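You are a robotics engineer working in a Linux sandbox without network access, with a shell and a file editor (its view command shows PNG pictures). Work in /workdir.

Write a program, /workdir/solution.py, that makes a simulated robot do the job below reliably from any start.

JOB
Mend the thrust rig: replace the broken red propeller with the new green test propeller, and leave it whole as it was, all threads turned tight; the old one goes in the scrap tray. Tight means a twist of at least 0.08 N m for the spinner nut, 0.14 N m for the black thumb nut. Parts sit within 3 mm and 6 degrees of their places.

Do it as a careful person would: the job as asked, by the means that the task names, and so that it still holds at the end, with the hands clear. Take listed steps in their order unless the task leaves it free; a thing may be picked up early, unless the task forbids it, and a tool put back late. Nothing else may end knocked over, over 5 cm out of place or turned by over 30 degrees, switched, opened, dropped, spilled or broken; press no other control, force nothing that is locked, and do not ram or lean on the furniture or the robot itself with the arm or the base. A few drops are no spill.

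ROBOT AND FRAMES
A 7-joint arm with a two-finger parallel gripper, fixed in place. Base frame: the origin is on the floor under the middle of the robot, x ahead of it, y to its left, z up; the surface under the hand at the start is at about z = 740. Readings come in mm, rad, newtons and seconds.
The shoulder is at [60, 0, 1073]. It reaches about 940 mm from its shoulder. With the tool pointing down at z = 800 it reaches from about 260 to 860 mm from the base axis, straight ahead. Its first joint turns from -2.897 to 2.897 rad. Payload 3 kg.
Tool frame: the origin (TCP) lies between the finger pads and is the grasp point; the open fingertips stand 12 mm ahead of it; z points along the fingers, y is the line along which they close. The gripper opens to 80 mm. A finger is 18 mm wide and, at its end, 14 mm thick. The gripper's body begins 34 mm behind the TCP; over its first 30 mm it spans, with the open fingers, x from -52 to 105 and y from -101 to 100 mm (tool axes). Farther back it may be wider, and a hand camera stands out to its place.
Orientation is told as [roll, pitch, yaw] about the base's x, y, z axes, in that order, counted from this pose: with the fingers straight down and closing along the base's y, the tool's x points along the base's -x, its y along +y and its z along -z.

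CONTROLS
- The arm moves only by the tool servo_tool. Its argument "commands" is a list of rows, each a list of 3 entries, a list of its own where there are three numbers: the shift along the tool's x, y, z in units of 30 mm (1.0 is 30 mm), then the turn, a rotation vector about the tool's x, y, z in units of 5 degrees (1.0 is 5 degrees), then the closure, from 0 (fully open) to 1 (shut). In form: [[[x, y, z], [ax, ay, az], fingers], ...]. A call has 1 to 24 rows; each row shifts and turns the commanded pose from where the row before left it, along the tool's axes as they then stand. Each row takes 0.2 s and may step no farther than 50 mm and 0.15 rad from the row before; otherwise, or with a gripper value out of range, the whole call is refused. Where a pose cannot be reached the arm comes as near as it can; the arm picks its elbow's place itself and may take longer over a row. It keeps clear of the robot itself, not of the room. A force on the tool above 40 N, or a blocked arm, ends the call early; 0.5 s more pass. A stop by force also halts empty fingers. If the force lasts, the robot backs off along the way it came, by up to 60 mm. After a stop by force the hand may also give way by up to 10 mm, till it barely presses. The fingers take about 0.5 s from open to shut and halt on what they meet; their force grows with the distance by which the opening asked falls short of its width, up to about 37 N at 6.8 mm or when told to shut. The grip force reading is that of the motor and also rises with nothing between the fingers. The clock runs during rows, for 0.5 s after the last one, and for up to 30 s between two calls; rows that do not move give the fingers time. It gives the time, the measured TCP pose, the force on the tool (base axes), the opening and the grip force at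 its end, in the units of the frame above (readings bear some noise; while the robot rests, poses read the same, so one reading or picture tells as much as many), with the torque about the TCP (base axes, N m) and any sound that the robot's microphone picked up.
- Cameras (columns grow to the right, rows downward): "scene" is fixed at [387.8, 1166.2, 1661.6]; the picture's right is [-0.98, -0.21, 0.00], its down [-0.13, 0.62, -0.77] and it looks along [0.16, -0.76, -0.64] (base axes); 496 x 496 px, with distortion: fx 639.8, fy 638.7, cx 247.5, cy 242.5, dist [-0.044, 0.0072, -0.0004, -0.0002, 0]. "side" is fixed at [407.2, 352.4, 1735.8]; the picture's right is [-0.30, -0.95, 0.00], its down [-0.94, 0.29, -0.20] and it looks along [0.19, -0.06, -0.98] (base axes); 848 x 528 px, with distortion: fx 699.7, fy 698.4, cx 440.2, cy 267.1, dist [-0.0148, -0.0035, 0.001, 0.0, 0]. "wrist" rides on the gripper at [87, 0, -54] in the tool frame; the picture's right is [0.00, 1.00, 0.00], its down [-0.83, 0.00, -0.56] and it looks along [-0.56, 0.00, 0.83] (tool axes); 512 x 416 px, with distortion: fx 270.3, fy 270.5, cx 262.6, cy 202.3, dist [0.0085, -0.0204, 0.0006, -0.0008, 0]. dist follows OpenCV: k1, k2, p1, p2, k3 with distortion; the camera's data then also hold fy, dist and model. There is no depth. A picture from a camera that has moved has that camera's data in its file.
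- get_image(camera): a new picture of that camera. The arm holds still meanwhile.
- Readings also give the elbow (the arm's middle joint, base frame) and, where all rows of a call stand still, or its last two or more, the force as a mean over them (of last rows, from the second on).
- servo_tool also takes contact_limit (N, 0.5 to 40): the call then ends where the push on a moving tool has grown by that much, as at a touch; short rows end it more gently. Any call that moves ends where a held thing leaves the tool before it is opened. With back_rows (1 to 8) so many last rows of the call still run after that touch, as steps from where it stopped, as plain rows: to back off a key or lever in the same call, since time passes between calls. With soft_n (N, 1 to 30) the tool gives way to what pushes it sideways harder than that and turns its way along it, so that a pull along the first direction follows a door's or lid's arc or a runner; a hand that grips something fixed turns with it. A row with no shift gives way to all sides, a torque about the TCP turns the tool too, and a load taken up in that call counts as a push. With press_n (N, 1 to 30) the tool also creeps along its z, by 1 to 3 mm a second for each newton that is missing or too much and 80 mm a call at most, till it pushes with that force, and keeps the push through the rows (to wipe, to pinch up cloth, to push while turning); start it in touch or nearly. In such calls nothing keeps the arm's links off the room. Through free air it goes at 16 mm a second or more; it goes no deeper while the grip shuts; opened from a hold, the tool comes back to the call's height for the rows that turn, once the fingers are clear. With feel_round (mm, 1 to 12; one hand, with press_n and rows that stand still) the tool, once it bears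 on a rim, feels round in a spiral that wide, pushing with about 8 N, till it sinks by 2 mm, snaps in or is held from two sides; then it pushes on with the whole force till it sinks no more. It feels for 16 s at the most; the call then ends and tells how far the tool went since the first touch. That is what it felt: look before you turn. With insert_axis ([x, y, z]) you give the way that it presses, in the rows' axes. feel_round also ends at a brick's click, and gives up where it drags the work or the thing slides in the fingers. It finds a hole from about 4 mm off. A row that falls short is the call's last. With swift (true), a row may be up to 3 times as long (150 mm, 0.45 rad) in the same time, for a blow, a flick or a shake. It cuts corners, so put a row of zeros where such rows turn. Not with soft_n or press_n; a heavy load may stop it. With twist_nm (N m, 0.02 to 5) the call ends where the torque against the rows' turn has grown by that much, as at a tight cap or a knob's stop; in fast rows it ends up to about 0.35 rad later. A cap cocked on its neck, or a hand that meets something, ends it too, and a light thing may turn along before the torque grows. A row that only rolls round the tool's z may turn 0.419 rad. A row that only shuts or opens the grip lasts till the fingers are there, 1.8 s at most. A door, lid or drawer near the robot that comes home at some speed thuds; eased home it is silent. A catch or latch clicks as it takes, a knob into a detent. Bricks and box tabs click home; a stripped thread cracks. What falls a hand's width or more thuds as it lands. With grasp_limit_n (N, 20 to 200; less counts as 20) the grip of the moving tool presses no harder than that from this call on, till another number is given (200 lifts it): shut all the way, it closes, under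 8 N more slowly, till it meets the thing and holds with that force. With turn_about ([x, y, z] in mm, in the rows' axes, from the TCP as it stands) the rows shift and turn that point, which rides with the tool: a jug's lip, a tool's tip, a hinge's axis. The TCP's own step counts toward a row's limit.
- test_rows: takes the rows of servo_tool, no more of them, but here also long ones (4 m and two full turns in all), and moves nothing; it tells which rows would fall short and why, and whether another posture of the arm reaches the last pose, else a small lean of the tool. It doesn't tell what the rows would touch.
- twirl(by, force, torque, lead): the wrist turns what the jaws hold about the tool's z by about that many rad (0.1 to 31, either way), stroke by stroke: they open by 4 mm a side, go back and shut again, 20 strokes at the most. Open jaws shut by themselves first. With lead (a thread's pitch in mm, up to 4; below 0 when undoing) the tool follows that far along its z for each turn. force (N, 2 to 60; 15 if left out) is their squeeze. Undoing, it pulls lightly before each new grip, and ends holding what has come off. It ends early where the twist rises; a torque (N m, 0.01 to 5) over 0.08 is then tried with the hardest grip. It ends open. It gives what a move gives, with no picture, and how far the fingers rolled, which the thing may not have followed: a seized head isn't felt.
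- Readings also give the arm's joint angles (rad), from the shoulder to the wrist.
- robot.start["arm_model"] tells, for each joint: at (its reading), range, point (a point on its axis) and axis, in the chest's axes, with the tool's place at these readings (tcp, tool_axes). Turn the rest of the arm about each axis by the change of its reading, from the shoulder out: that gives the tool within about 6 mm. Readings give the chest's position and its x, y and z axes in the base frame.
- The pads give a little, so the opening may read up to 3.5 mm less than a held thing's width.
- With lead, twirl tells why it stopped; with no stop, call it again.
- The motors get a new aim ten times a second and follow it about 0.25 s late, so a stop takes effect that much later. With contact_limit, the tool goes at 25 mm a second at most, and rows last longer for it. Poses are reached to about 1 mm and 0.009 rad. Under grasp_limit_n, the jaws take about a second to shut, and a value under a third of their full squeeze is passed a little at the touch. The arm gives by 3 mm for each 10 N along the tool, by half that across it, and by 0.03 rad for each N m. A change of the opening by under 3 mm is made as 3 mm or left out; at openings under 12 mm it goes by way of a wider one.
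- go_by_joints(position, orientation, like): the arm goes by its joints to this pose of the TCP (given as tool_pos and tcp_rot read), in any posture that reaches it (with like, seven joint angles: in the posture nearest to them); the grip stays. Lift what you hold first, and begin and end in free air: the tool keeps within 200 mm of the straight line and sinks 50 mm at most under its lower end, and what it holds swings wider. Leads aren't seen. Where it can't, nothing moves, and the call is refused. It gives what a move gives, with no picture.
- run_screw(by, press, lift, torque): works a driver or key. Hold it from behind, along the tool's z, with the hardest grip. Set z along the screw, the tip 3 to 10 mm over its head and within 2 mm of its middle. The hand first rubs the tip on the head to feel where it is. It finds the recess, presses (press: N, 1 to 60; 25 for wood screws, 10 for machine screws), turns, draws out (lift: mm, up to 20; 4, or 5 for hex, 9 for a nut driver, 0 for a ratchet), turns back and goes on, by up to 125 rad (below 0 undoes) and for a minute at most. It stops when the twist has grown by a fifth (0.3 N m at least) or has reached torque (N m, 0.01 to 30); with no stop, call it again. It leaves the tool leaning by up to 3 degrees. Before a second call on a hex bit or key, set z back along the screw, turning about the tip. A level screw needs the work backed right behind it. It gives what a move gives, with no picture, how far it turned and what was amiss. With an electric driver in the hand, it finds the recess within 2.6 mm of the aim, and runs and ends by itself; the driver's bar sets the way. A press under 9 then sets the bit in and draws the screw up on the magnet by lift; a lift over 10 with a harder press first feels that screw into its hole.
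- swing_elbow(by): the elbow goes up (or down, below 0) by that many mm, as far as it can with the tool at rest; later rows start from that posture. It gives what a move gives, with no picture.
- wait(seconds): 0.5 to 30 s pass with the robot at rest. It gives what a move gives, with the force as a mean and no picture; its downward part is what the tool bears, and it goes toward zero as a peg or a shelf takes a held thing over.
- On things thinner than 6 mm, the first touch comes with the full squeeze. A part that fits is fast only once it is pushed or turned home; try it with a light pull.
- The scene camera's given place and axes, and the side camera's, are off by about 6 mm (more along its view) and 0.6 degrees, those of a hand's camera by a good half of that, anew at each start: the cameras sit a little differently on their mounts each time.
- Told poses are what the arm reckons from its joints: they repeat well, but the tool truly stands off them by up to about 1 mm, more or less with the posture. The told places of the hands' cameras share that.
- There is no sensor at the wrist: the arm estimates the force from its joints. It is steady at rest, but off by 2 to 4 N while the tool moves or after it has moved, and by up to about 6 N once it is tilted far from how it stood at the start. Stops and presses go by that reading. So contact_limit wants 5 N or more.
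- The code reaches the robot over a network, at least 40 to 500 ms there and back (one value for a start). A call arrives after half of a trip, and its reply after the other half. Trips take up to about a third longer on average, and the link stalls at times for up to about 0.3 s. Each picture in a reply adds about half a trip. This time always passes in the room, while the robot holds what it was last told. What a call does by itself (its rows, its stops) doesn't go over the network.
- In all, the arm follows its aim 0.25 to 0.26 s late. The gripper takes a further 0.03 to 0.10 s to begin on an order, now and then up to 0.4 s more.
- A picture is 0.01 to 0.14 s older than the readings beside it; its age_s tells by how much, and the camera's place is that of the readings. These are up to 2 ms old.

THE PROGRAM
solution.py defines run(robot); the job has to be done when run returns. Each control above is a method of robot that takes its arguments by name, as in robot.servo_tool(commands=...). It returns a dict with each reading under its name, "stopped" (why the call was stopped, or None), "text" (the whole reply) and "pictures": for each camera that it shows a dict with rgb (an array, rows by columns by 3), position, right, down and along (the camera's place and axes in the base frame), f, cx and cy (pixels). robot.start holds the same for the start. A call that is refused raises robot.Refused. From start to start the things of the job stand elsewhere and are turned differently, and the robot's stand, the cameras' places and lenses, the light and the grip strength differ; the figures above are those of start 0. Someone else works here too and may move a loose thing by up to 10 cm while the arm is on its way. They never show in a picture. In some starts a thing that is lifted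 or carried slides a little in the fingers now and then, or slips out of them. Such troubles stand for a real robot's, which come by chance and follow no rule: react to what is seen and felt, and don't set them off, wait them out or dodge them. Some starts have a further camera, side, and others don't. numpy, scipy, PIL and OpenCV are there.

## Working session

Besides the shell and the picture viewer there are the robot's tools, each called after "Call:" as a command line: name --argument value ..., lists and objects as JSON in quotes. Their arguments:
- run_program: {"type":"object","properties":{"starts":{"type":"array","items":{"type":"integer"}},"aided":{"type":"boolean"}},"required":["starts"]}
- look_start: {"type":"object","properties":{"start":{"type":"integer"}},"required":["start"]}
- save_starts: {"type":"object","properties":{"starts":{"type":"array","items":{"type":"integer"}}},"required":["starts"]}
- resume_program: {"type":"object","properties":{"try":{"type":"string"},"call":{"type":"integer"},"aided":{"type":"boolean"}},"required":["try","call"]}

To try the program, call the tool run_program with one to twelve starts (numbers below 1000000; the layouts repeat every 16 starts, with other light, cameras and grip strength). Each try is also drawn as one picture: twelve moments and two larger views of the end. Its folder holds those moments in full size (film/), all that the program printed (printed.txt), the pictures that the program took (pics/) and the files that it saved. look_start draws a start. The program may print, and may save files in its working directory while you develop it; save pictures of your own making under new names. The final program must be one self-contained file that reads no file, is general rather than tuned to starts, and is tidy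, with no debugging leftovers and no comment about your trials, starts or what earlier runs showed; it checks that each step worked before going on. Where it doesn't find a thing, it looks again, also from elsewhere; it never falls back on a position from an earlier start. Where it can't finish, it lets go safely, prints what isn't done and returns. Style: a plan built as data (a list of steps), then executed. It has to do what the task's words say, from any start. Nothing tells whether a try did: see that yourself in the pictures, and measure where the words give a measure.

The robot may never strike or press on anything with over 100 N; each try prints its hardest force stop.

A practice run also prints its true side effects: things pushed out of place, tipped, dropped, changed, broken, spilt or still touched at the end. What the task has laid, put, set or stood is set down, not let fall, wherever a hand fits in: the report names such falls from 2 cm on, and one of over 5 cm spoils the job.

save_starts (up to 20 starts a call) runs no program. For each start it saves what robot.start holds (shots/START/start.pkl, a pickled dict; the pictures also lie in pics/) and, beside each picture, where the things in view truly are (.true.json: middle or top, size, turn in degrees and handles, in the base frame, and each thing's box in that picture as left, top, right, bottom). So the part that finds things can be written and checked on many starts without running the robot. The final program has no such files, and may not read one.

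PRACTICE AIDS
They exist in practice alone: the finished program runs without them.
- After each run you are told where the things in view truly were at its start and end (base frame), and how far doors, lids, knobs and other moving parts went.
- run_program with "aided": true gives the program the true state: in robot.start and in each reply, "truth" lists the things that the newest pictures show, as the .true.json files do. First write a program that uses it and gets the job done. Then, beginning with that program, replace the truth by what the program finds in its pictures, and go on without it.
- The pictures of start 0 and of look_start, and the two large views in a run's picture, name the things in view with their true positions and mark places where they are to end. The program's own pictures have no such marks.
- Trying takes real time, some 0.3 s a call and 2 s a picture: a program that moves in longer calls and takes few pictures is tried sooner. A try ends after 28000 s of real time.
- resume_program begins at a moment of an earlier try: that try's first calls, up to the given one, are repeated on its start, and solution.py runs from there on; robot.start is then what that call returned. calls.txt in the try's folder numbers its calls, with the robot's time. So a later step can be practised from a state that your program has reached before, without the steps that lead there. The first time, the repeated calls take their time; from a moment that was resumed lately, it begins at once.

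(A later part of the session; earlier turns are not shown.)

```bash
cd /workdir; wc -l src/*.py; cat src/a_head.py
```

```text
   99 src/a_head.py
  373 src/b_see.py
  205 src/c_arm.py
 1029 src/d_job.py
 1706 total
"""Mend the thrust rig: swap the broken red propeller for the green one.

The job is the list PLAN at the end of this file. Lengths are in mm, angles in
rad, places in the base frame. Heights of parts count from the bench top.
"""
from dataclasses import dataclass

import cv2
import numpy as np
from scipy import ndimage
from scipy.spatial.transform import Rotation

UP = np.array([0.0, 0.0, 1.0])
NO_TILT = np.zeros(3)

# The rig, as built.
BENCH = 740.0                      # first guess; a touch on the guard sets it right
GUARD_SEAT = 99.0                  # the guard's underside on its posts
GUARD_THICK, GUARD_TALL = 5.0, 22.0
GUARD_RINGS = ((66.0, 70.0), (40.0, 44.0))
BAR_HALF, SPOKE_HALF = 8.0, 2.7
POST_SPAN, STUD_TOP = 82.0, 113.5
HUB_SEAT, HUB_TALL, HUB_WIDE = 66.0, 9.3, 14.0
SHAFT_TOP = 81.7
PLATE_TOP = 6.0
PEG_SEAT = 18.0
TRAY_SIZE, TRAY_FLOOR, TRAY_RIM = (170.0, 110.0), 4.0, 30.0
LEAD = 0.8                         # of all three threads

# Upright solids: x and y of the middle, half length, half width, rounding, bottom, top. The rig's x points back.
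FITTINGS = [(0, 0, 72, 105, 0, 0, PLATE_TOP),
            (-46, -45, 17, 25, 0, 0, 17), (29, 0, 39, 8, 0, 0, 42), (36, 49, 15, 19, 0, 0, 14),
            (0, 0, 0, 0, 19, 28, 46), (0, 0, 0, 0, 15, 46, HUB_SEAT), (0, 0, 0, 0, 3, HUB_SEAT, SHAFT_TOP),
            (0, POST_SPAN, 0, 0, 6.5, 0, STUD_TOP), (0, -POST_SPAN, 0, 0, 6.5, 0, STUD_TOP)]
TRAY = ([(0, 0, TRAY_SIZE[0] / 2, TRAY_SIZE[1] / 2, 0, 0, TRAY_FLOOR)]
        + [(side * TRAY_SIZE[0] / 2, 0, 0, TRAY_SIZE[1] / 2, 2, 0, TRAY_RIM) for side in (1, -1)]
        + [(0, side * TRAY_SIZE[1] / 2, TRAY_SIZE[0] / 2, 0, 2, 0, TRAY_RIM) for side in (1, -1)])
CLUTTER = 38.0                     # the height allowed for whatever else lies on the bench

# The hand, as boxes in its own frame that reach back without end: x from and to, y from and to, the front's z.
HAND = [(-22, 22, -103, 103, -34), (-53, -22, -18, 18, -43), (22, 70, -8, 8, -68), (70, 106, -15, 15, -48),
        (-47, 47, -103, 47, -108), (-110, 110, -110, 110, -148)]
TIP = 12.0                         # fingertips ahead of the TCP
PITCH_RANGE = (-0.7, 0.52)         # how far the hand can lean back and ahead with its fingers on the bench
LIGHT, WRENCH, FIRM = 20, 36, 200  # grip limits: to run a nut down, to pull it up, to carry


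class Trouble(Exception):
    """Something went wrong that a step may try again."""


class GiveUp(Exception):
    """The job cannot go on."""


def turn(vector):
    return Rotation.from_rotvec(vector).as_matrix()


def spin(angle):
    return turn(UP * angle)


def heading(angle):
    return np.array([np.cos(angle), np.sin(angle), 0.0])


def at_height(place, z):
    return np.array([place[0], place[1], z], float)


def apart(a, b):
    return float(np.hypot(a[0] - b[0], a[1] - b[1]))


def distances(points, place):
    return np.hypot(points[..., 0] - place[0], points[..., 1] - place[1])


def direction(vector):
    return float(np.arctan2(vector[1], vector[0]))


def nearest_angle(angle, to, period=2 * np.pi):
    return angle + period * np.round((to - angle) / period)


def fill(solids, foot=(0, 0, 0), yaw=0.0):
    """Points all through these solids, set up at `foot`."""
    points = []
    for x, y, long, wide, rounding, bottom, top in solids:
        spans = (-long - rounding, long + rounding), (-wide - rounding, wide + rounding), (bottom, top)
        ticks = [np.linspace(low, high, int((high - low) / 5) + 2) for low, high in spans]
        grid = np.stack(np.meshgrid(*ticks), -1).reshape(-1, 3)
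        beyond = np.linalg.norm(np.maximum(np.abs(grid[:, :2]) - (long, wide), 0), axis=1)
        points.append(grid[beyond <= rounding + 1.5] + (x, y, 0))
    return np.concatenate(points) @ spin(yaw).T + foot
```

```bash
cd /workdir; cat src/b_see.py
```

```text
# ---------------------------------------------------------------- pictures

def camera_pose(picture):
    return np.array(picture['position'], float), np.array([picture[key] for key in ('right', 'down', 'along')], float).T


class View:
    """A picture with its camera. `mount` corrects the camera's told place, axes and focal length."""

    def __init__(self, picture, mount=None, tool=None):
        self.picture, self.tool = picture, tool
        self.rgb = np.asarray(picture['rgb'], np.float32)
        self.middle = np.array([picture['cx'], picture['cy']], float)
        self.dist = np.array(picture.get('dist', np.zeros(5)), float)
        self.correct(np.zeros(7) if mount is None else mount)
        self.last_row = self.rgb.shape[0] - 2
        if tool is not None:
            self.last_row = self.project(tool[0] + tool[1] @ [9.0, 0.0, TIP])[1] - 10

    def correct(self, mount):
        told = self.picture
        eye, axes = camera_pose(told)
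        self.eye, self.axes = eye + axes @ mount[:3], axes @ turn(mount[3:6])
        self.focal = np.array([told['f'], told.get('fy', told['f'])]) * (1 + mount[6])
        return self

    def project(self, points):
        seen = (np.asarray(points, float) - self.eye) @ self.axes
        x, y = (np.clip(seen[..., i] / np.maximum(seen[..., 2], 1e-3), -1.5, 1.5) for i in (0, 1))
        k1, k2, p1, p2, k3 = self.dist
        rr = x * x + y * y
        gain = 1 + rr * (k1 + rr * (k2 + rr * k3))
        bent = [x * gain + 2 * p1 * x * y + p2 * (rr + 2 * x * x),
                y * gain + 2 * p2 * x * y + p1 * (rr + 2 * y * y)]
        return np.stack(bent, -1) * self.focal + self.middle

    def sample(self, pixels):
        pixels = pixels.astype(np.float32)
        return cv2.remap(self.rgb, pixels[..., 0], pixels[..., 1], cv2.INTER_LINEAR)

    def shows(self, pixels, past_fingers=False):
        last = self.rgb.shape[0] - 2 if past_fingers else self.last_row
        x, y = pixels[..., 0], pixels[..., 1]
        return (x > 1) & (x < self.rgb.shape[1] - 2) & (y > 1) & (y < last)


class Chart:
    """A view redrawn from straight above, true to scale on the plane through `centre`."""

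    def __init__(self, view, centre, half, step, past_fingers=False, tilt=NO_TILT):
        self.step, self.eye = step, view.eye
        ticks = np.arange(-half, half + step / 2, step)
        self.points = centre + np.stack(np.meshgrid(ticks, ticks), -1) @ turn(tilt).T[:2]
        pixels = view.project(self.points)
        self.rgb = view.sample(pixels)
        self.known = view.shows(pixels, past_fingers)

    def offsets(self, reach):
        ticks = np.arange(-round(reach / self.step), round(reach / self.step) + 1) * self.step
        return np.meshgrid(ticks, ticks)

    def mean(self, values, kernel, least=0.5):
        """The mean of `values` under `kernel` at each place; 0 where too little of it is in view."""
        kernel = kernel.astype(np.float32) / kernel.sum()
        seen, total = (cv2.filter2D(layer.astype(np.float32), -1, kernel, borderType=cv2.BORDER_CONSTANT)
                       for layer in (self.known, values * self.known))
        return np.where(seen > least, total / np.maximum(seen, 1e-3), 0.0)

    def hidden_by(self, points, margin=5.0):
        """Where these points, and all within `margin` of them, show in a level chart."""
        corner, rays = self.points[0, 0], points[points[:, 2] < self.eye[2] - 10] - self.eye
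        cells = np.round((self.eye + rays * (corner[2] - self.eye[2]) / rays[:, 2:] - corner) / self.step).astype(int)
        cells = cells[((cells[:, :2] >= 0) & (cells[:, :2] < len(self.points))).all(1)]
        if not len(cells):
            return np.zeros_like(self.known)
        free = np.ones_like(self.known)
        free[cells[:, 1], cells[:, 0]] = False
        return ndimage.distance_transform_edt(free) * self.step < margin

    def peak(self, score):
        best = np.unravel_index(np.argmax(score), score.shape)
        top = ndimage.label(score >= 0.95 * score[best])[0]
        return self.points[top == top[best]].mean(0), float(score[best])

    def blobs(self, mask, bridge=0.0, skip=False):
        """The patches of `mask` as (points, share of bare wood round them, not counting `skip`)."""
        mask = mask & self.known
        reach = int(round(bridge / self.step))
        joined = ndimage.binary_dilation(mask, iterations=reach) if reach else mask
        labels, _ = ndimage.label(joined, np.ones((3, 3)))
        wood, rim, skip = wooden(self), int(np.ceil(12 / self.step)), np.broadcast_to(skip, mask.shape)
        found = []
        for number, box in enumerate(ndimage.find_objects(labels), 1):
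            box = tuple(slice(max(part.start - rim, 0), part.stop + rim) for part in box)
            own = labels[box] == number
            if (own & mask[box]).sum() * self.step ** 2 >= 18:
                away = ndimage.distance_transform_edt(~own) * self.step
                band = (away > 5) & (away <= 12) & ~skip[box]
                found.append((self.points[box][own & mask[box]], wood[box][band].sum() / max(band.sum(), 1)))
        return found


def channels(rgb):
    return rgb[..., 0], rgb[..., 1], rgb[..., 2]


def yellowness(rgb):
    r, g, b = channels(rgb)
    return (np.minimum(r, g) - b) / (np.maximum(r, g) + 20)


def greenness(rgb):
    r, g, b = channels(rgb)
    return (g - np.maximum(r, b)) / (g + 20)


def redness(rgb):
    r, g, b = channels(rgb)
    return (r - np.maximum(g, b) - np.abs(g - b)) / (r + 20)


def warmth(rgb):
    r, _, b = channels(rgb)
    return (r - b) / (r + 10)


def wood_tone(chart):
    """The warmth and the brightness of the bench top in this chart."""
    r, g, b = channels(chart.rgb)
    warm = warmth(chart.rgb)
    likely = chart.known & (warm > 0.2) & (warm < 0.6) & (g > b) & (r >= g) & (r > 50)
    if not likely.any():
        return 0.4, 150.0
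    return float(np.median(warm[likely])), float(np.median(r[likely]))


def wooden(chart):
    tone, _ = wood_tone(chart)
    r, g, b = channels(chart.rgb)
    warm, hue = warmth(chart.rgb), (g - b) / np.maximum(r - b, 1)
    return chart.known & (warm > 0.5 * tone) & (warm < tone + 0.22) & (hue > 0.25) & (hue < 1.0)


def greyish(chart):
    return (warmth(chart.rgb) < 0.5 * wood_tone(chart)[0]) & (greenness(chart.rgb) < 0.12)


@dataclass
class Sighting:
    place: np.ndarray
    yaw: float = 0.0
    score: float = 1.0
    length: float = 0.0
    width: float = 0.0
    tilt: np.ndarray = None
    eye: np.ndarray = None


def spread(points, score=1.0):
    """The middle, the long axis and the extent of a patch."""
    middle = points.mean(0)
    off = points[:, :2] - middle[:2]
    minor, major = np.linalg.eigh(off.T @ off)[1].T
    return Sighting(middle, direction(major), score, np.ptp(off @ major), np.ptp(off @ minor))


def find_guard(view, centre, half, tilt=NO_TILT):
    """The guard's rings on the plane of `centre`; the yaw is that of its bar."""
    chart = Chart(view, centre, half + 90, 2.0, past_fingers=True, tilt=tilt)
    ink = np.clip((yellowness(chart.rgb) - 0.3) / 0.3, 0, 1)
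    radius = np.hypot(*chart.offsets(84))
    rings = [chart.mean(ink, (radius > low - 1) & (radius < high + 1), 0.7) for low, high in GUARD_RINGS]
    gaps = ((radius > 50) & (radius < 60)) | ((radius > 76) & (radius < 84)) | ((radius > 26) & (radius < 34))
    place, score = chart.peak(np.minimum(*rings) - chart.mean(ink, gaps))
    if score < 0.2:
        return None
    off = (chart.points - place) @ turn(tilt)
    near = (np.abs(np.linalg.norm(off, axis=-1) - 43) < 19) & chart.known
    angles = np.radians(np.arange(0, 180, 2))
    bars = [ink[near][np.abs(off[near] @ heading(angle + np.pi / 2)) < BAR_HALF].sum() for angle in angles]
    return Sighting(place, float(angles[np.argmax(bars)]), score, tilt=tilt)


def find_tray(view, centre, half, rig):
    """A grey oblong of the tray's size with wood round it, not the rig's plate."""
    chart = Chart(view, centre, half + 120, 4.0)
    grey, wood = greyish(chart), wooden(chart)
    dark = chart.rgb.max(-1) < 0.28 * wood_tone(chart)[1]
    allowed = distances(chart.points, rig) > 140
    x, y = chart.offsets(124)
    best = None
    for yaw in np.radians(np.arange(0, 180, 4)):
        beyond = np.maximum(np.abs(x * np.cos(yaw) + y * np.sin(yaw)) - TRAY_SIZE[0] / 2,
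                            np.abs(y * np.cos(yaw) - x * np.sin(yaw)) - TRAY_SIZE[1] / 2)
        inside = chart.mean(grey & ~dark, beyond < -20, 0.8) * chart.mean(grey, (beyond >= -20) & (beyond < 0), 0.8)
        place, score = chart.peak(inside * chart.mean(wood, (beyond > 2) & (beyond < 22), 0.7) * allowed)
        if score > 0.45 and (best is None or score > best.score):
            best = Sighting(place, float(yaw), score)
    return best


def find_propeller(view, centre, half, colour, length, rig):
    """A long, thin patch of the propeller's colour; a green one must lie on wood or at the rig."""
    chart = Chart(view, centre, half + 70, max(half / 250, 0.7))
    for least in (0.15, 0.3, 0.45):
        found = [spread(points, wood) for points, wood in chart.blobs(colour(chart.rgb) > least, bridge=7)]
        found = [one for one in found if 0.75 < one.length / length < 1.3 and one.width < 36
                 and (one.score > 0.55 or colour is redness or apart(one.place, rig) < 140)]
        if found:
            return min(found, key=lambda one: abs(one.length / length - 1) - one.score)
    return None


def find_hole(view, centre, half=6.0):
    """The dark bore in the top of a hub or nut, on the plane of `centre`."""
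    chart = Chart(view, centre, half + 7, 0.2, past_fingers=True)
    light = np.log(chart.rgb[..., 1] + 15)
    radius = np.hypot(*chart.offsets(5))
    rise = chart.mean(light, (radius > 3.0) & (radius < 4.6)) - chart.mean(light, (radius > 1.3) & (radius < 2.4))
    rise[distances(chart.points, centre) > half] = 0
    place, score = chart.peak(rise)
    return Sighting(place, score=score) if score > 0.2 else None


def find_nuts(view, centre, half, black, solids):
    """Thumb nuts (black) or the spinner (shiny): small patches that are greyer than the wood round them."""
    chart = Chart(view, centre, half + 25, max(half / 300, 0.5))
    rgb = ndimage.gaussian_filter(chart.rgb, (0.6 / chart.step, 0.6 / chart.step, 0))
    hidden = chart.hidden_by(solids)
    wood = wooden(chart) & ~hidden & (rgb[..., 0] > 0.4 * wood_tone(chart)[1])
    near_wood = np.hypot(*chart.offsets(30)) < 30
    ground = np.stack([chart.mean(layer * wood, near_wood, 0.1) for layer in channels(rgb)], -1)
    ground /= np.maximum(chart.mean(wood, near_wood, 0.1), 0.05)[..., None]
    grey = 1 - warmth(rgb) / np.maximum(warmth(ground), 0.1)
    level = rgb[..., 1] / np.maximum(ground[..., 1], 10)
    mask = ~hidden & (rgb[..., 2] - rgb[..., 1] < 0.2 * rgb.max(-1) + 6) & (greenness(rgb) < 0.12)
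    if black:
        mask &= ((grey > 0.45) & (level < 0.72)) | (level < 0.25)
        mask = ndimage.binary_opening(mask, np.hypot(*chart.offsets(3)) <= 3)
    else:
        mask &= (grey > 0.28) & (level > 0.66)
    narrowest, widest, longest = (11, 27, 40) if black else (4, 22, 32)
    found = [(spread(points, wood), len(points) * chart.step ** 2) for points, wood in chart.blobs(mask, skip=hidden)]
    return [one for one, area in found if one.score > 0.6 and narrowest < one.width < widest and one.length < longest
            and area > 0.55 * one.width * one.length]


def find_changes(before, after, centre, ignored):
    """Where a nut may have come to lie between two pictures from one place, apart from the points `ignored`."""
    old, new = (Chart(view, centre, 380, 1.25) for view in (before, after))
    blades = np.max([colour(chart.rgb) for colour in (redness, greenness) for chart in (old, new)], 0) > 0.2
    known = old.known & new.known & ~new.hidden_by(ignored, 10) & ~ndimage.binary_dilation(blades, iterations=3)
    was, now = (np.log(ndimage.gaussian_filter(chart.rgb, (0.8, 0.8, 0)) + 20) for chart in (old, new))
    now -= np.median((now - was)[known], axis=0)
    low, high = ndimage.minimum_filter(was, (5, 5, 1)), ndimage.maximum_filter(was, (5, 5, 1))
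    change = np.clip(np.maximum(low - now, now - high).max(-1), 0, 0.4) * known
    radius = np.hypot(*new.offsets(32))
    lone = new.mean(change, radius < 10) - 3 * new.mean(change, (radius > 20) & (radius < 32), 0.2)
    found = []
    while len(found) < 3 and lone.max() > 0.07:
        place, score = new.peak(lone)
        found.append(Sighting(place, score=score, eye=after.eye))
        lone[distances(new.points, place) < 30] = 0
    return found


# ---------------------------------------------------------------- fitting the guard's outline

def guard_outline():
    """Points on the guard's upper edges and their outward normals, in its own frame."""
    points, normals = [], []
    for ring in GUARD_RINGS:
        angles = np.radians(np.arange(2, 360, 5))
        angles = angles[(np.abs(np.sin(angles)) * ring[0] > 13) & (np.abs(np.cos(angles)) * ring[0] > 6)]
        for radius, side in zip(ring, (-1, 1)):
            points += [heading(angle) * radius for angle in angles]
            normals += [heading(angle) * side for angle in angles]
    for sx, sy in ((1, 1), (1, -1), (-1, 1), (-1, -1)):
        for along in (26, 30, 34, 48, 52, 56, 60):
            points += [(sx * along, sy * BAR_HALF, 0), (sx * SPOKE_HALF, sy * along, 0)]
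            normals += [(0, sy, 0), (sx, 0, 0)]
    return np.array(points, float) + UP * GUARD_THICK, np.array(normals, float)


def silhouette(view, place, axes, outline):
    """Where the outline shows in the picture, and the picture's direction out of the guard there."""
    points, normals = outline[0] @ axes.T + place, outline[1] @ axes.T
    wall_shows = np.sum((view.eye - points) * normals, 1) > 0
    points = points - np.outer(wall_shows * (GUARD_THICK - 0.4), axes[:, 2])
    pixels = view.project(points)
    run = view.project(points + np.cross(axes[:, 2], normals)) - pixels
    out = run[:, ::-1] * [1, -1] / (np.linalg.norm(run, axis=1)[:, None] + 1e-9)
    return pixels, out * np.sign(np.sum(out * (view.project(points + normals) - pixels), 1))[:, None]


def yellow_edges(view, pixels, out, reach):
    """Along each direction, the place within `reach` pixels where yellow gives way to the background."""
    steps = np.arange(-reach - 3, reach + 3.01, 0.25)
    lines = pixels[:, None] + out[:, None] * steps[:, None]
    colours = view.sample(lines)
    ink, offsets, each = yellowness(colours), steps[12:-12], np.arange(len(pixels))
    fall = (ink[:, 8:-16] - ink[:, 16:-8]) * (ink[:, 4:-20] > 0.5) * (ink[:, 20:-4] < 0.42)
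    best = np.argmax(fall * (1 - 0.3 * (offsets / reach) ** 2), 1)
    across = colours[each[:, None], best[:, None] + np.arange(2, 23)]
    profile = np.einsum('ijk,ik->ij', across, across[:, 0] - across[:, -1])
    inner, outer = profile[:, :3].mean(1, keepdims=True), profile[:, -3:].mean(1, keepdims=True)
    covered = np.clip((profile - outer) / (inner - outer + 1e-6), 0, 1).sum(1)
    found = pixels + out * (offsets[best] + (covered - 10.5) / 4)[:, None]
    return found, (fall[each, best] > 0.1) & view.shows(lines, past_fingers=True).all(1)


def fit_guard(arrange, guess, spreads, reaches=(22, 14, 8, 4, 2, 2)):
    """Adjust the numbers `guess` till the outline lies on the yellow edges.

    arrange(numbers) gives (view, place, axes) for each picture. Returns the
    numbers and, for each picture, the share of the outline that matches.
    """
    outline, numbers = guard_outline(), np.array(guess, float)
    for reach in reaches:
        seen = []
        for view, place, axes in arrange(numbers):
            pixels, out = silhouette(view, place, axes, outline)
            seen.append((*yellow_edges(view, pixels, out, reach), out))

        def misses(trial):
            return [np.sum((found - silhouette(*scene, outline)[0]) * out, 1)[good]
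                    for scene, (found, good, out) in zip(arrange(trial), seen)]

        for _ in range(2):
            miss = np.concatenate(misses(numbers))
            slope = np.array([np.concatenate(misses(numbers + nudge)) - miss
                              for nudge in np.diag(spreads) * 1e-3]).T * 1e3
            weighed = slope.T / (1 + (6 * miss / reach) ** 2)
            numbers -= spreads * np.linalg.solve(weighed @ slope + np.eye(len(numbers)),
                                                 weighed @ miss + (numbers - guess) / spreads)
    return numbers, [np.sum(np.abs(miss) < 1) / len(outline[0]) for miss in misses(numbers)]


def calibrate(views, rough):
    """The hand camera's mount and the guard's place, from pictures of the guard all round."""
    def arrange(numbers):
        place = at_height(numbers, rough.place[2])
        return [(view.correct(numbers[3:]), place, spin(numbers[2])) for view in views]

    guess = np.r_[rough.place[:2], rough.yaw, np.zeros(7)]
    spreads = np.array([20, 20, 0.2, 4, 4, 4, 0.008, 0.008, 0.008, 0.003])
    numbers, shares = fit_guard(arrange, guess, spreads)
    return numbers[3:], Sighting(at_height(numbers, rough.place[2]), numbers[2], float(np.median(shares)))


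def locate_guard(view, place, axes, give, rock):
    """The guard's place and axes near the given ones: `give` mm along x, y, z and `rock` rad about them."""
    def arrange(numbers):
        return [(view, place + numbers[:3], turn(numbers[3:]) @ axes)]

    numbers, shares = fit_guard(arrange, np.zeros(6), np.r_[give, rock].astype(float))
    return (*arrange(numbers)[0][1:], shares[0])


def find_leaning_guard(view, centre, out):
    """The guard at any height over `centre`, level or on a slant that falls roughly along the bearing `out`."""
    tilts = [NO_TILT] + [np.cross(UP, heading(out + aside)) * slant
                         for slant in (0.2, 0.45, 0.7) for aside in (-0.9, 0, 0.9)]
    rough = [find_guard(view, centre + UP * height, 110, tilt) for height in range(3, 130, 18) for tilt in tilts]
    fits = [locate_guard(view, seen.place - UP * 3, turn(seen.tilt) @ spin(seen.yaw), [10, 10, 10], [0.2, 0.2, 0.2])
            for seen in sorted(filter(None, rough), key=lambda seen: -seen.score)[:4]]
    place, axes, share = max(fits, key=lambda fit: fit[2], default=(None, None, 0.0))
    if share < 0.18:
        return None
    yaw, tilt = yaw_and_tilt(axes @ HAND_DOWN, 0.0)
    return Sighting(place + UP * 3, yaw, share, tilt=tilt)
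```

```bash
cd /workdir; cat src/c_arm.py
```

```text
# ---------------------------------------------------------------- the arm

HAND_DOWN = np.diag([-1.0, 1.0, -1.0])
TWIST_RANGE = (-1.85, 3.45)        # the hand's yaw less the arm's bearing, as the wrist allows
STROKE = TWIST_RANGE[1] - TWIST_RANGE[0]


def orientation(yaw, tilt=NO_TILT):
    return turn(tilt) @ spin(yaw) @ HAND_DOWN


def yaw_and_tilt(axes, near):
    side = np.cross(-UP, axes[:, 2])
    tilt = side * np.arcsin(np.linalg.norm(side)) / max(np.linalg.norm(side), 1e-9)
    level = turn(-tilt) @ axes @ HAND_DOWN
    return float(nearest_angle(direction(level[:, 0]), near)), tilt


def pitched(yaw, pitch):
    """The tilt that keeps the jaws level; above 0, the fingers point ahead and the camera dips."""
    return np.cross(heading(yaw), UP) * pitch


def hover(tilt):
    """The height of the TCP at which the fingertips just clear a level surface."""
    angle = np.linalg.norm(tilt)
    return (TIP + 1.5) * np.cos(angle) + 9 * np.sin(angle)


def hand_gaps(points, place, yaw, tilt, opening):
    """How near each piece of the hand comes to the points, at this pose and on its way there along its own axis."""
    fingers = [(-wide, wide, *sorted((side * opening / 2, side * (opening / 2 + thick))), front)
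               for wide, thick, front in ((9.5, 14.5, TIP), (11, 27, -8)) for side in (1, -1)]
    x, y, z = ((points - place) @ orientation(yaw, tilt)).T
    return np.sqrt([np.min((x - x.clip(left, right)) ** 2 + (y - y.clip(low, high)) ** 2 + (z - front).clip(0) ** 2,
                           initial=1e4) for left, right, low, high, front in HAND + fingers])


class Arm:
    """Moves in the base frame. A pose is a place, a yaw and a small tilt (a rotation vector)."""

    def __init__(self, robot):
        self.robot, self.now = robot, robot.start
        joints = np.array(robot.start['arm_model']['point'], float)
        self.shoulder = np.array(robot.start['chest position'], float) + joints[1]
        self.span = np.linalg.norm(joints[3] - joints[1]) + np.linalg.norm(joints[5] - joints[3]) - 3
        self.closure = float(np.clip(1 - self.opening / 80, 0, 1))
        self.mount = np.zeros(7)
        eye, axes = camera_pose(robot.start['pictures']['wrist'])
        self.seen_by_camera = axes.T @ (self.place - eye), axes.T @ self.axes
        self.sync()

    @property
    def place(self):
        return np.array(self.now['tool_pos'], float)

    @property
    def axes(self):
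        return Rotation.from_euler('xyz', self.now['tcp_rot']).as_matrix() @ HAND_DOWN

    @property
    def opening(self):
        return self.now['opening']

    @property
    def empty(self):
        return self.opening < 1.5

    def measured(self):
        joints = self.now['joint angles']
        return (self.place, *yaw_and_tilt(self.axes, joints[0] - joints[6]))

    def sync(self):
        self.aim, self.yaw, self.tilt = self.measured()

    def call(self, control, **arguments):
        try:
            reply = getattr(self.robot, control)(**arguments)
        except self.robot.Refused as refusal:
            self.sync()
            raise Trouble(f'{control} was refused: {refusal}')
        if 'tool_pos' in reply:
            self.now = reply
        return reply

    def look(self, camera='wrist'):
        picture = self.call('get_image', camera=camera)['pictures'][camera]
        if camera != 'wrist':
            return View(picture)
        eye, axes = camera_pose(picture)
        return View(picture, self.mount, (eye + axes @ self.seen_by_camera[0], axes @ self.seen_by_camera[1]))

    def bearing(self, place):
        return direction(place - self.shoulder)

    def can_turn(self, place, yaw):
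        return TWIST_RANGE[0] <= yaw - self.bearing(place) <= TWIST_RANGE[1]

    def reaches(self, place, tilt):
        wrist = place + turn(tilt) @ (207 * UP - 88 * heading(self.bearing(place)))
        return np.linalg.norm(wrist - self.shoulder) <= self.span

    def lean(self, place):
        """The least outward tilt of the hand that brings `place` within reach."""
        for angle in np.radians(np.arange(0, 25, 0.25)):
            tilt = pitched(self.bearing(place), angle)
            if self.reaches(place, tilt):
                break
        return tilt

    def row(self, place, yaw, tilt):
        before = orientation(self.yaw, self.tilt)
        shift = before.T @ (place - self.aim)
        swing = Rotation.from_matrix(before.T @ orientation(yaw, tilt)).as_rotvec()
        self.aim, self.yaw, self.tilt = place, yaw, tilt
        return [(shift / 30).tolist(), (swing / np.radians(5)).tolist(), self.closure]

    def path(self, place, yaw=None, tilt=None, step=45.0, sweep=0.14):
        """Rows in a straight line; a long way is eased at both ends."""
        start = self.aim, self.yaw, self.tilt
        way = (place - self.aim, 0.0 if yaw is None else yaw - self.yaw, NO_TILT if tilt is None else tilt - self.tilt)
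        rows = max(np.linalg.norm(way[0]) / step, (abs(way[1]) + np.linalg.norm(way[2])) / sweep, 1)
        eased = step > 20 and rows > 1
        shares = np.linspace(0, 1, int(np.ceil(rows * 1.5 + 1 if eased else rows)) + 1)[1:]
        if eased:
            shares = shares ** 2 * (3 - 2 * shares)
        return [self.row(*(first + share * part for first, part in zip(start, way))) for share in shares]

    def back(self, by):
        """The place that far back along the hand's own axis."""
        return self.aim + turn(self.tilt) @ UP * by

    def roll(self, yaw, rise=0.0, sweep=0.41):
        """Rows that turn the hand about its own axis."""
        return self.path(self.back(rise), yaw, step=1.0, sweep=sweep)

    def rest(self, rows=1):
        return [[[0, 0, 0], [0, 0, 0], self.closure]] * rows

    def jaws(self, width):
        self.closure = float(np.clip(1 - width / 80, 0, 1))
        return self.rest()

    def send(self, rows, **options):
        """Run the rows; returns why they were stopped, if they were."""
        for first in range(0, len(rows), 24):
            stopped = self.call('servo_tool', commands=rows[first:first + 24], **options)['stopped']
            if stopped:
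                self.sync()
                return stopped
        return None

    def run(self, rows, **options):
        stopped = self.send(rows, **options)
        if stopped:
            raise Trouble(stopped)

    def creep(self, place, yaw=None, tilt=None, limit=12):
        """Go slowly where something could be in the way."""
        self.run(self.path(place, yaw, tilt, step=5.0) + self.rest(), contact_limit=limit)

    def settle(self, place, yaw, tilt, within=0.3, tries=4):
        """Close the last millimetre to a pose in free air.

        The arm ignores small steps and overshoots the way it came, so each try
        backs off and comes in again by the same way, aimed against the last miss.
        """
        back = UP * 2.6 + heading(self.bearing(place) + np.pi / 2) * 1.5
        for _ in range(tries):
            at, at_yaw, at_tilt = self.measured()
            miss = place - at
            if (np.linalg.norm(miss * [1, 1, 0.5]) < within and abs(yaw - at_yaw) < within / 40
                    and np.linalg.norm(tilt - at_tilt) < within / 30):
                return
            if np.linalg.norm(miss) > 4:
                raise Trouble('the hand does not get to its place')
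            aim = self.aim + miss
            self.run(self.path(aim + back, self.yaw + yaw - at_yaw, self.tilt + tilt - at_tilt) + self.rest()
                     + self.path(aim) + self.rest())

    def close_in(self, place, yaw, tilt):
        self.sync()
        self.creep(place, yaw, tilt)
        self.settle(place, yaw, tilt)

    def touch(self, floor, limit=5):
        """Go down till the hand bears on something; returns its height there, or None at `floor`."""
        for _ in range(6):
            reach = min(self.aim[2] - floor, 19.0)
            if reach < 0.2:
                return None
            self.send(self.path(self.aim - UP * reach, step=0.8), contact_limit=limit)
            height = self.place[2]
            self.send(self.path(self.aim - UP * 1.6) + self.rest())
            if height - self.place[2] < 0.7:
                height = self.place[2]
                self.send(self.path(self.aim + UP * 1.2))
                return height
        return None

    def grip(self, force):
        self.run(self.jaws(0) + self.rest(), grasp_limit_n=force)
        return self.opening
```

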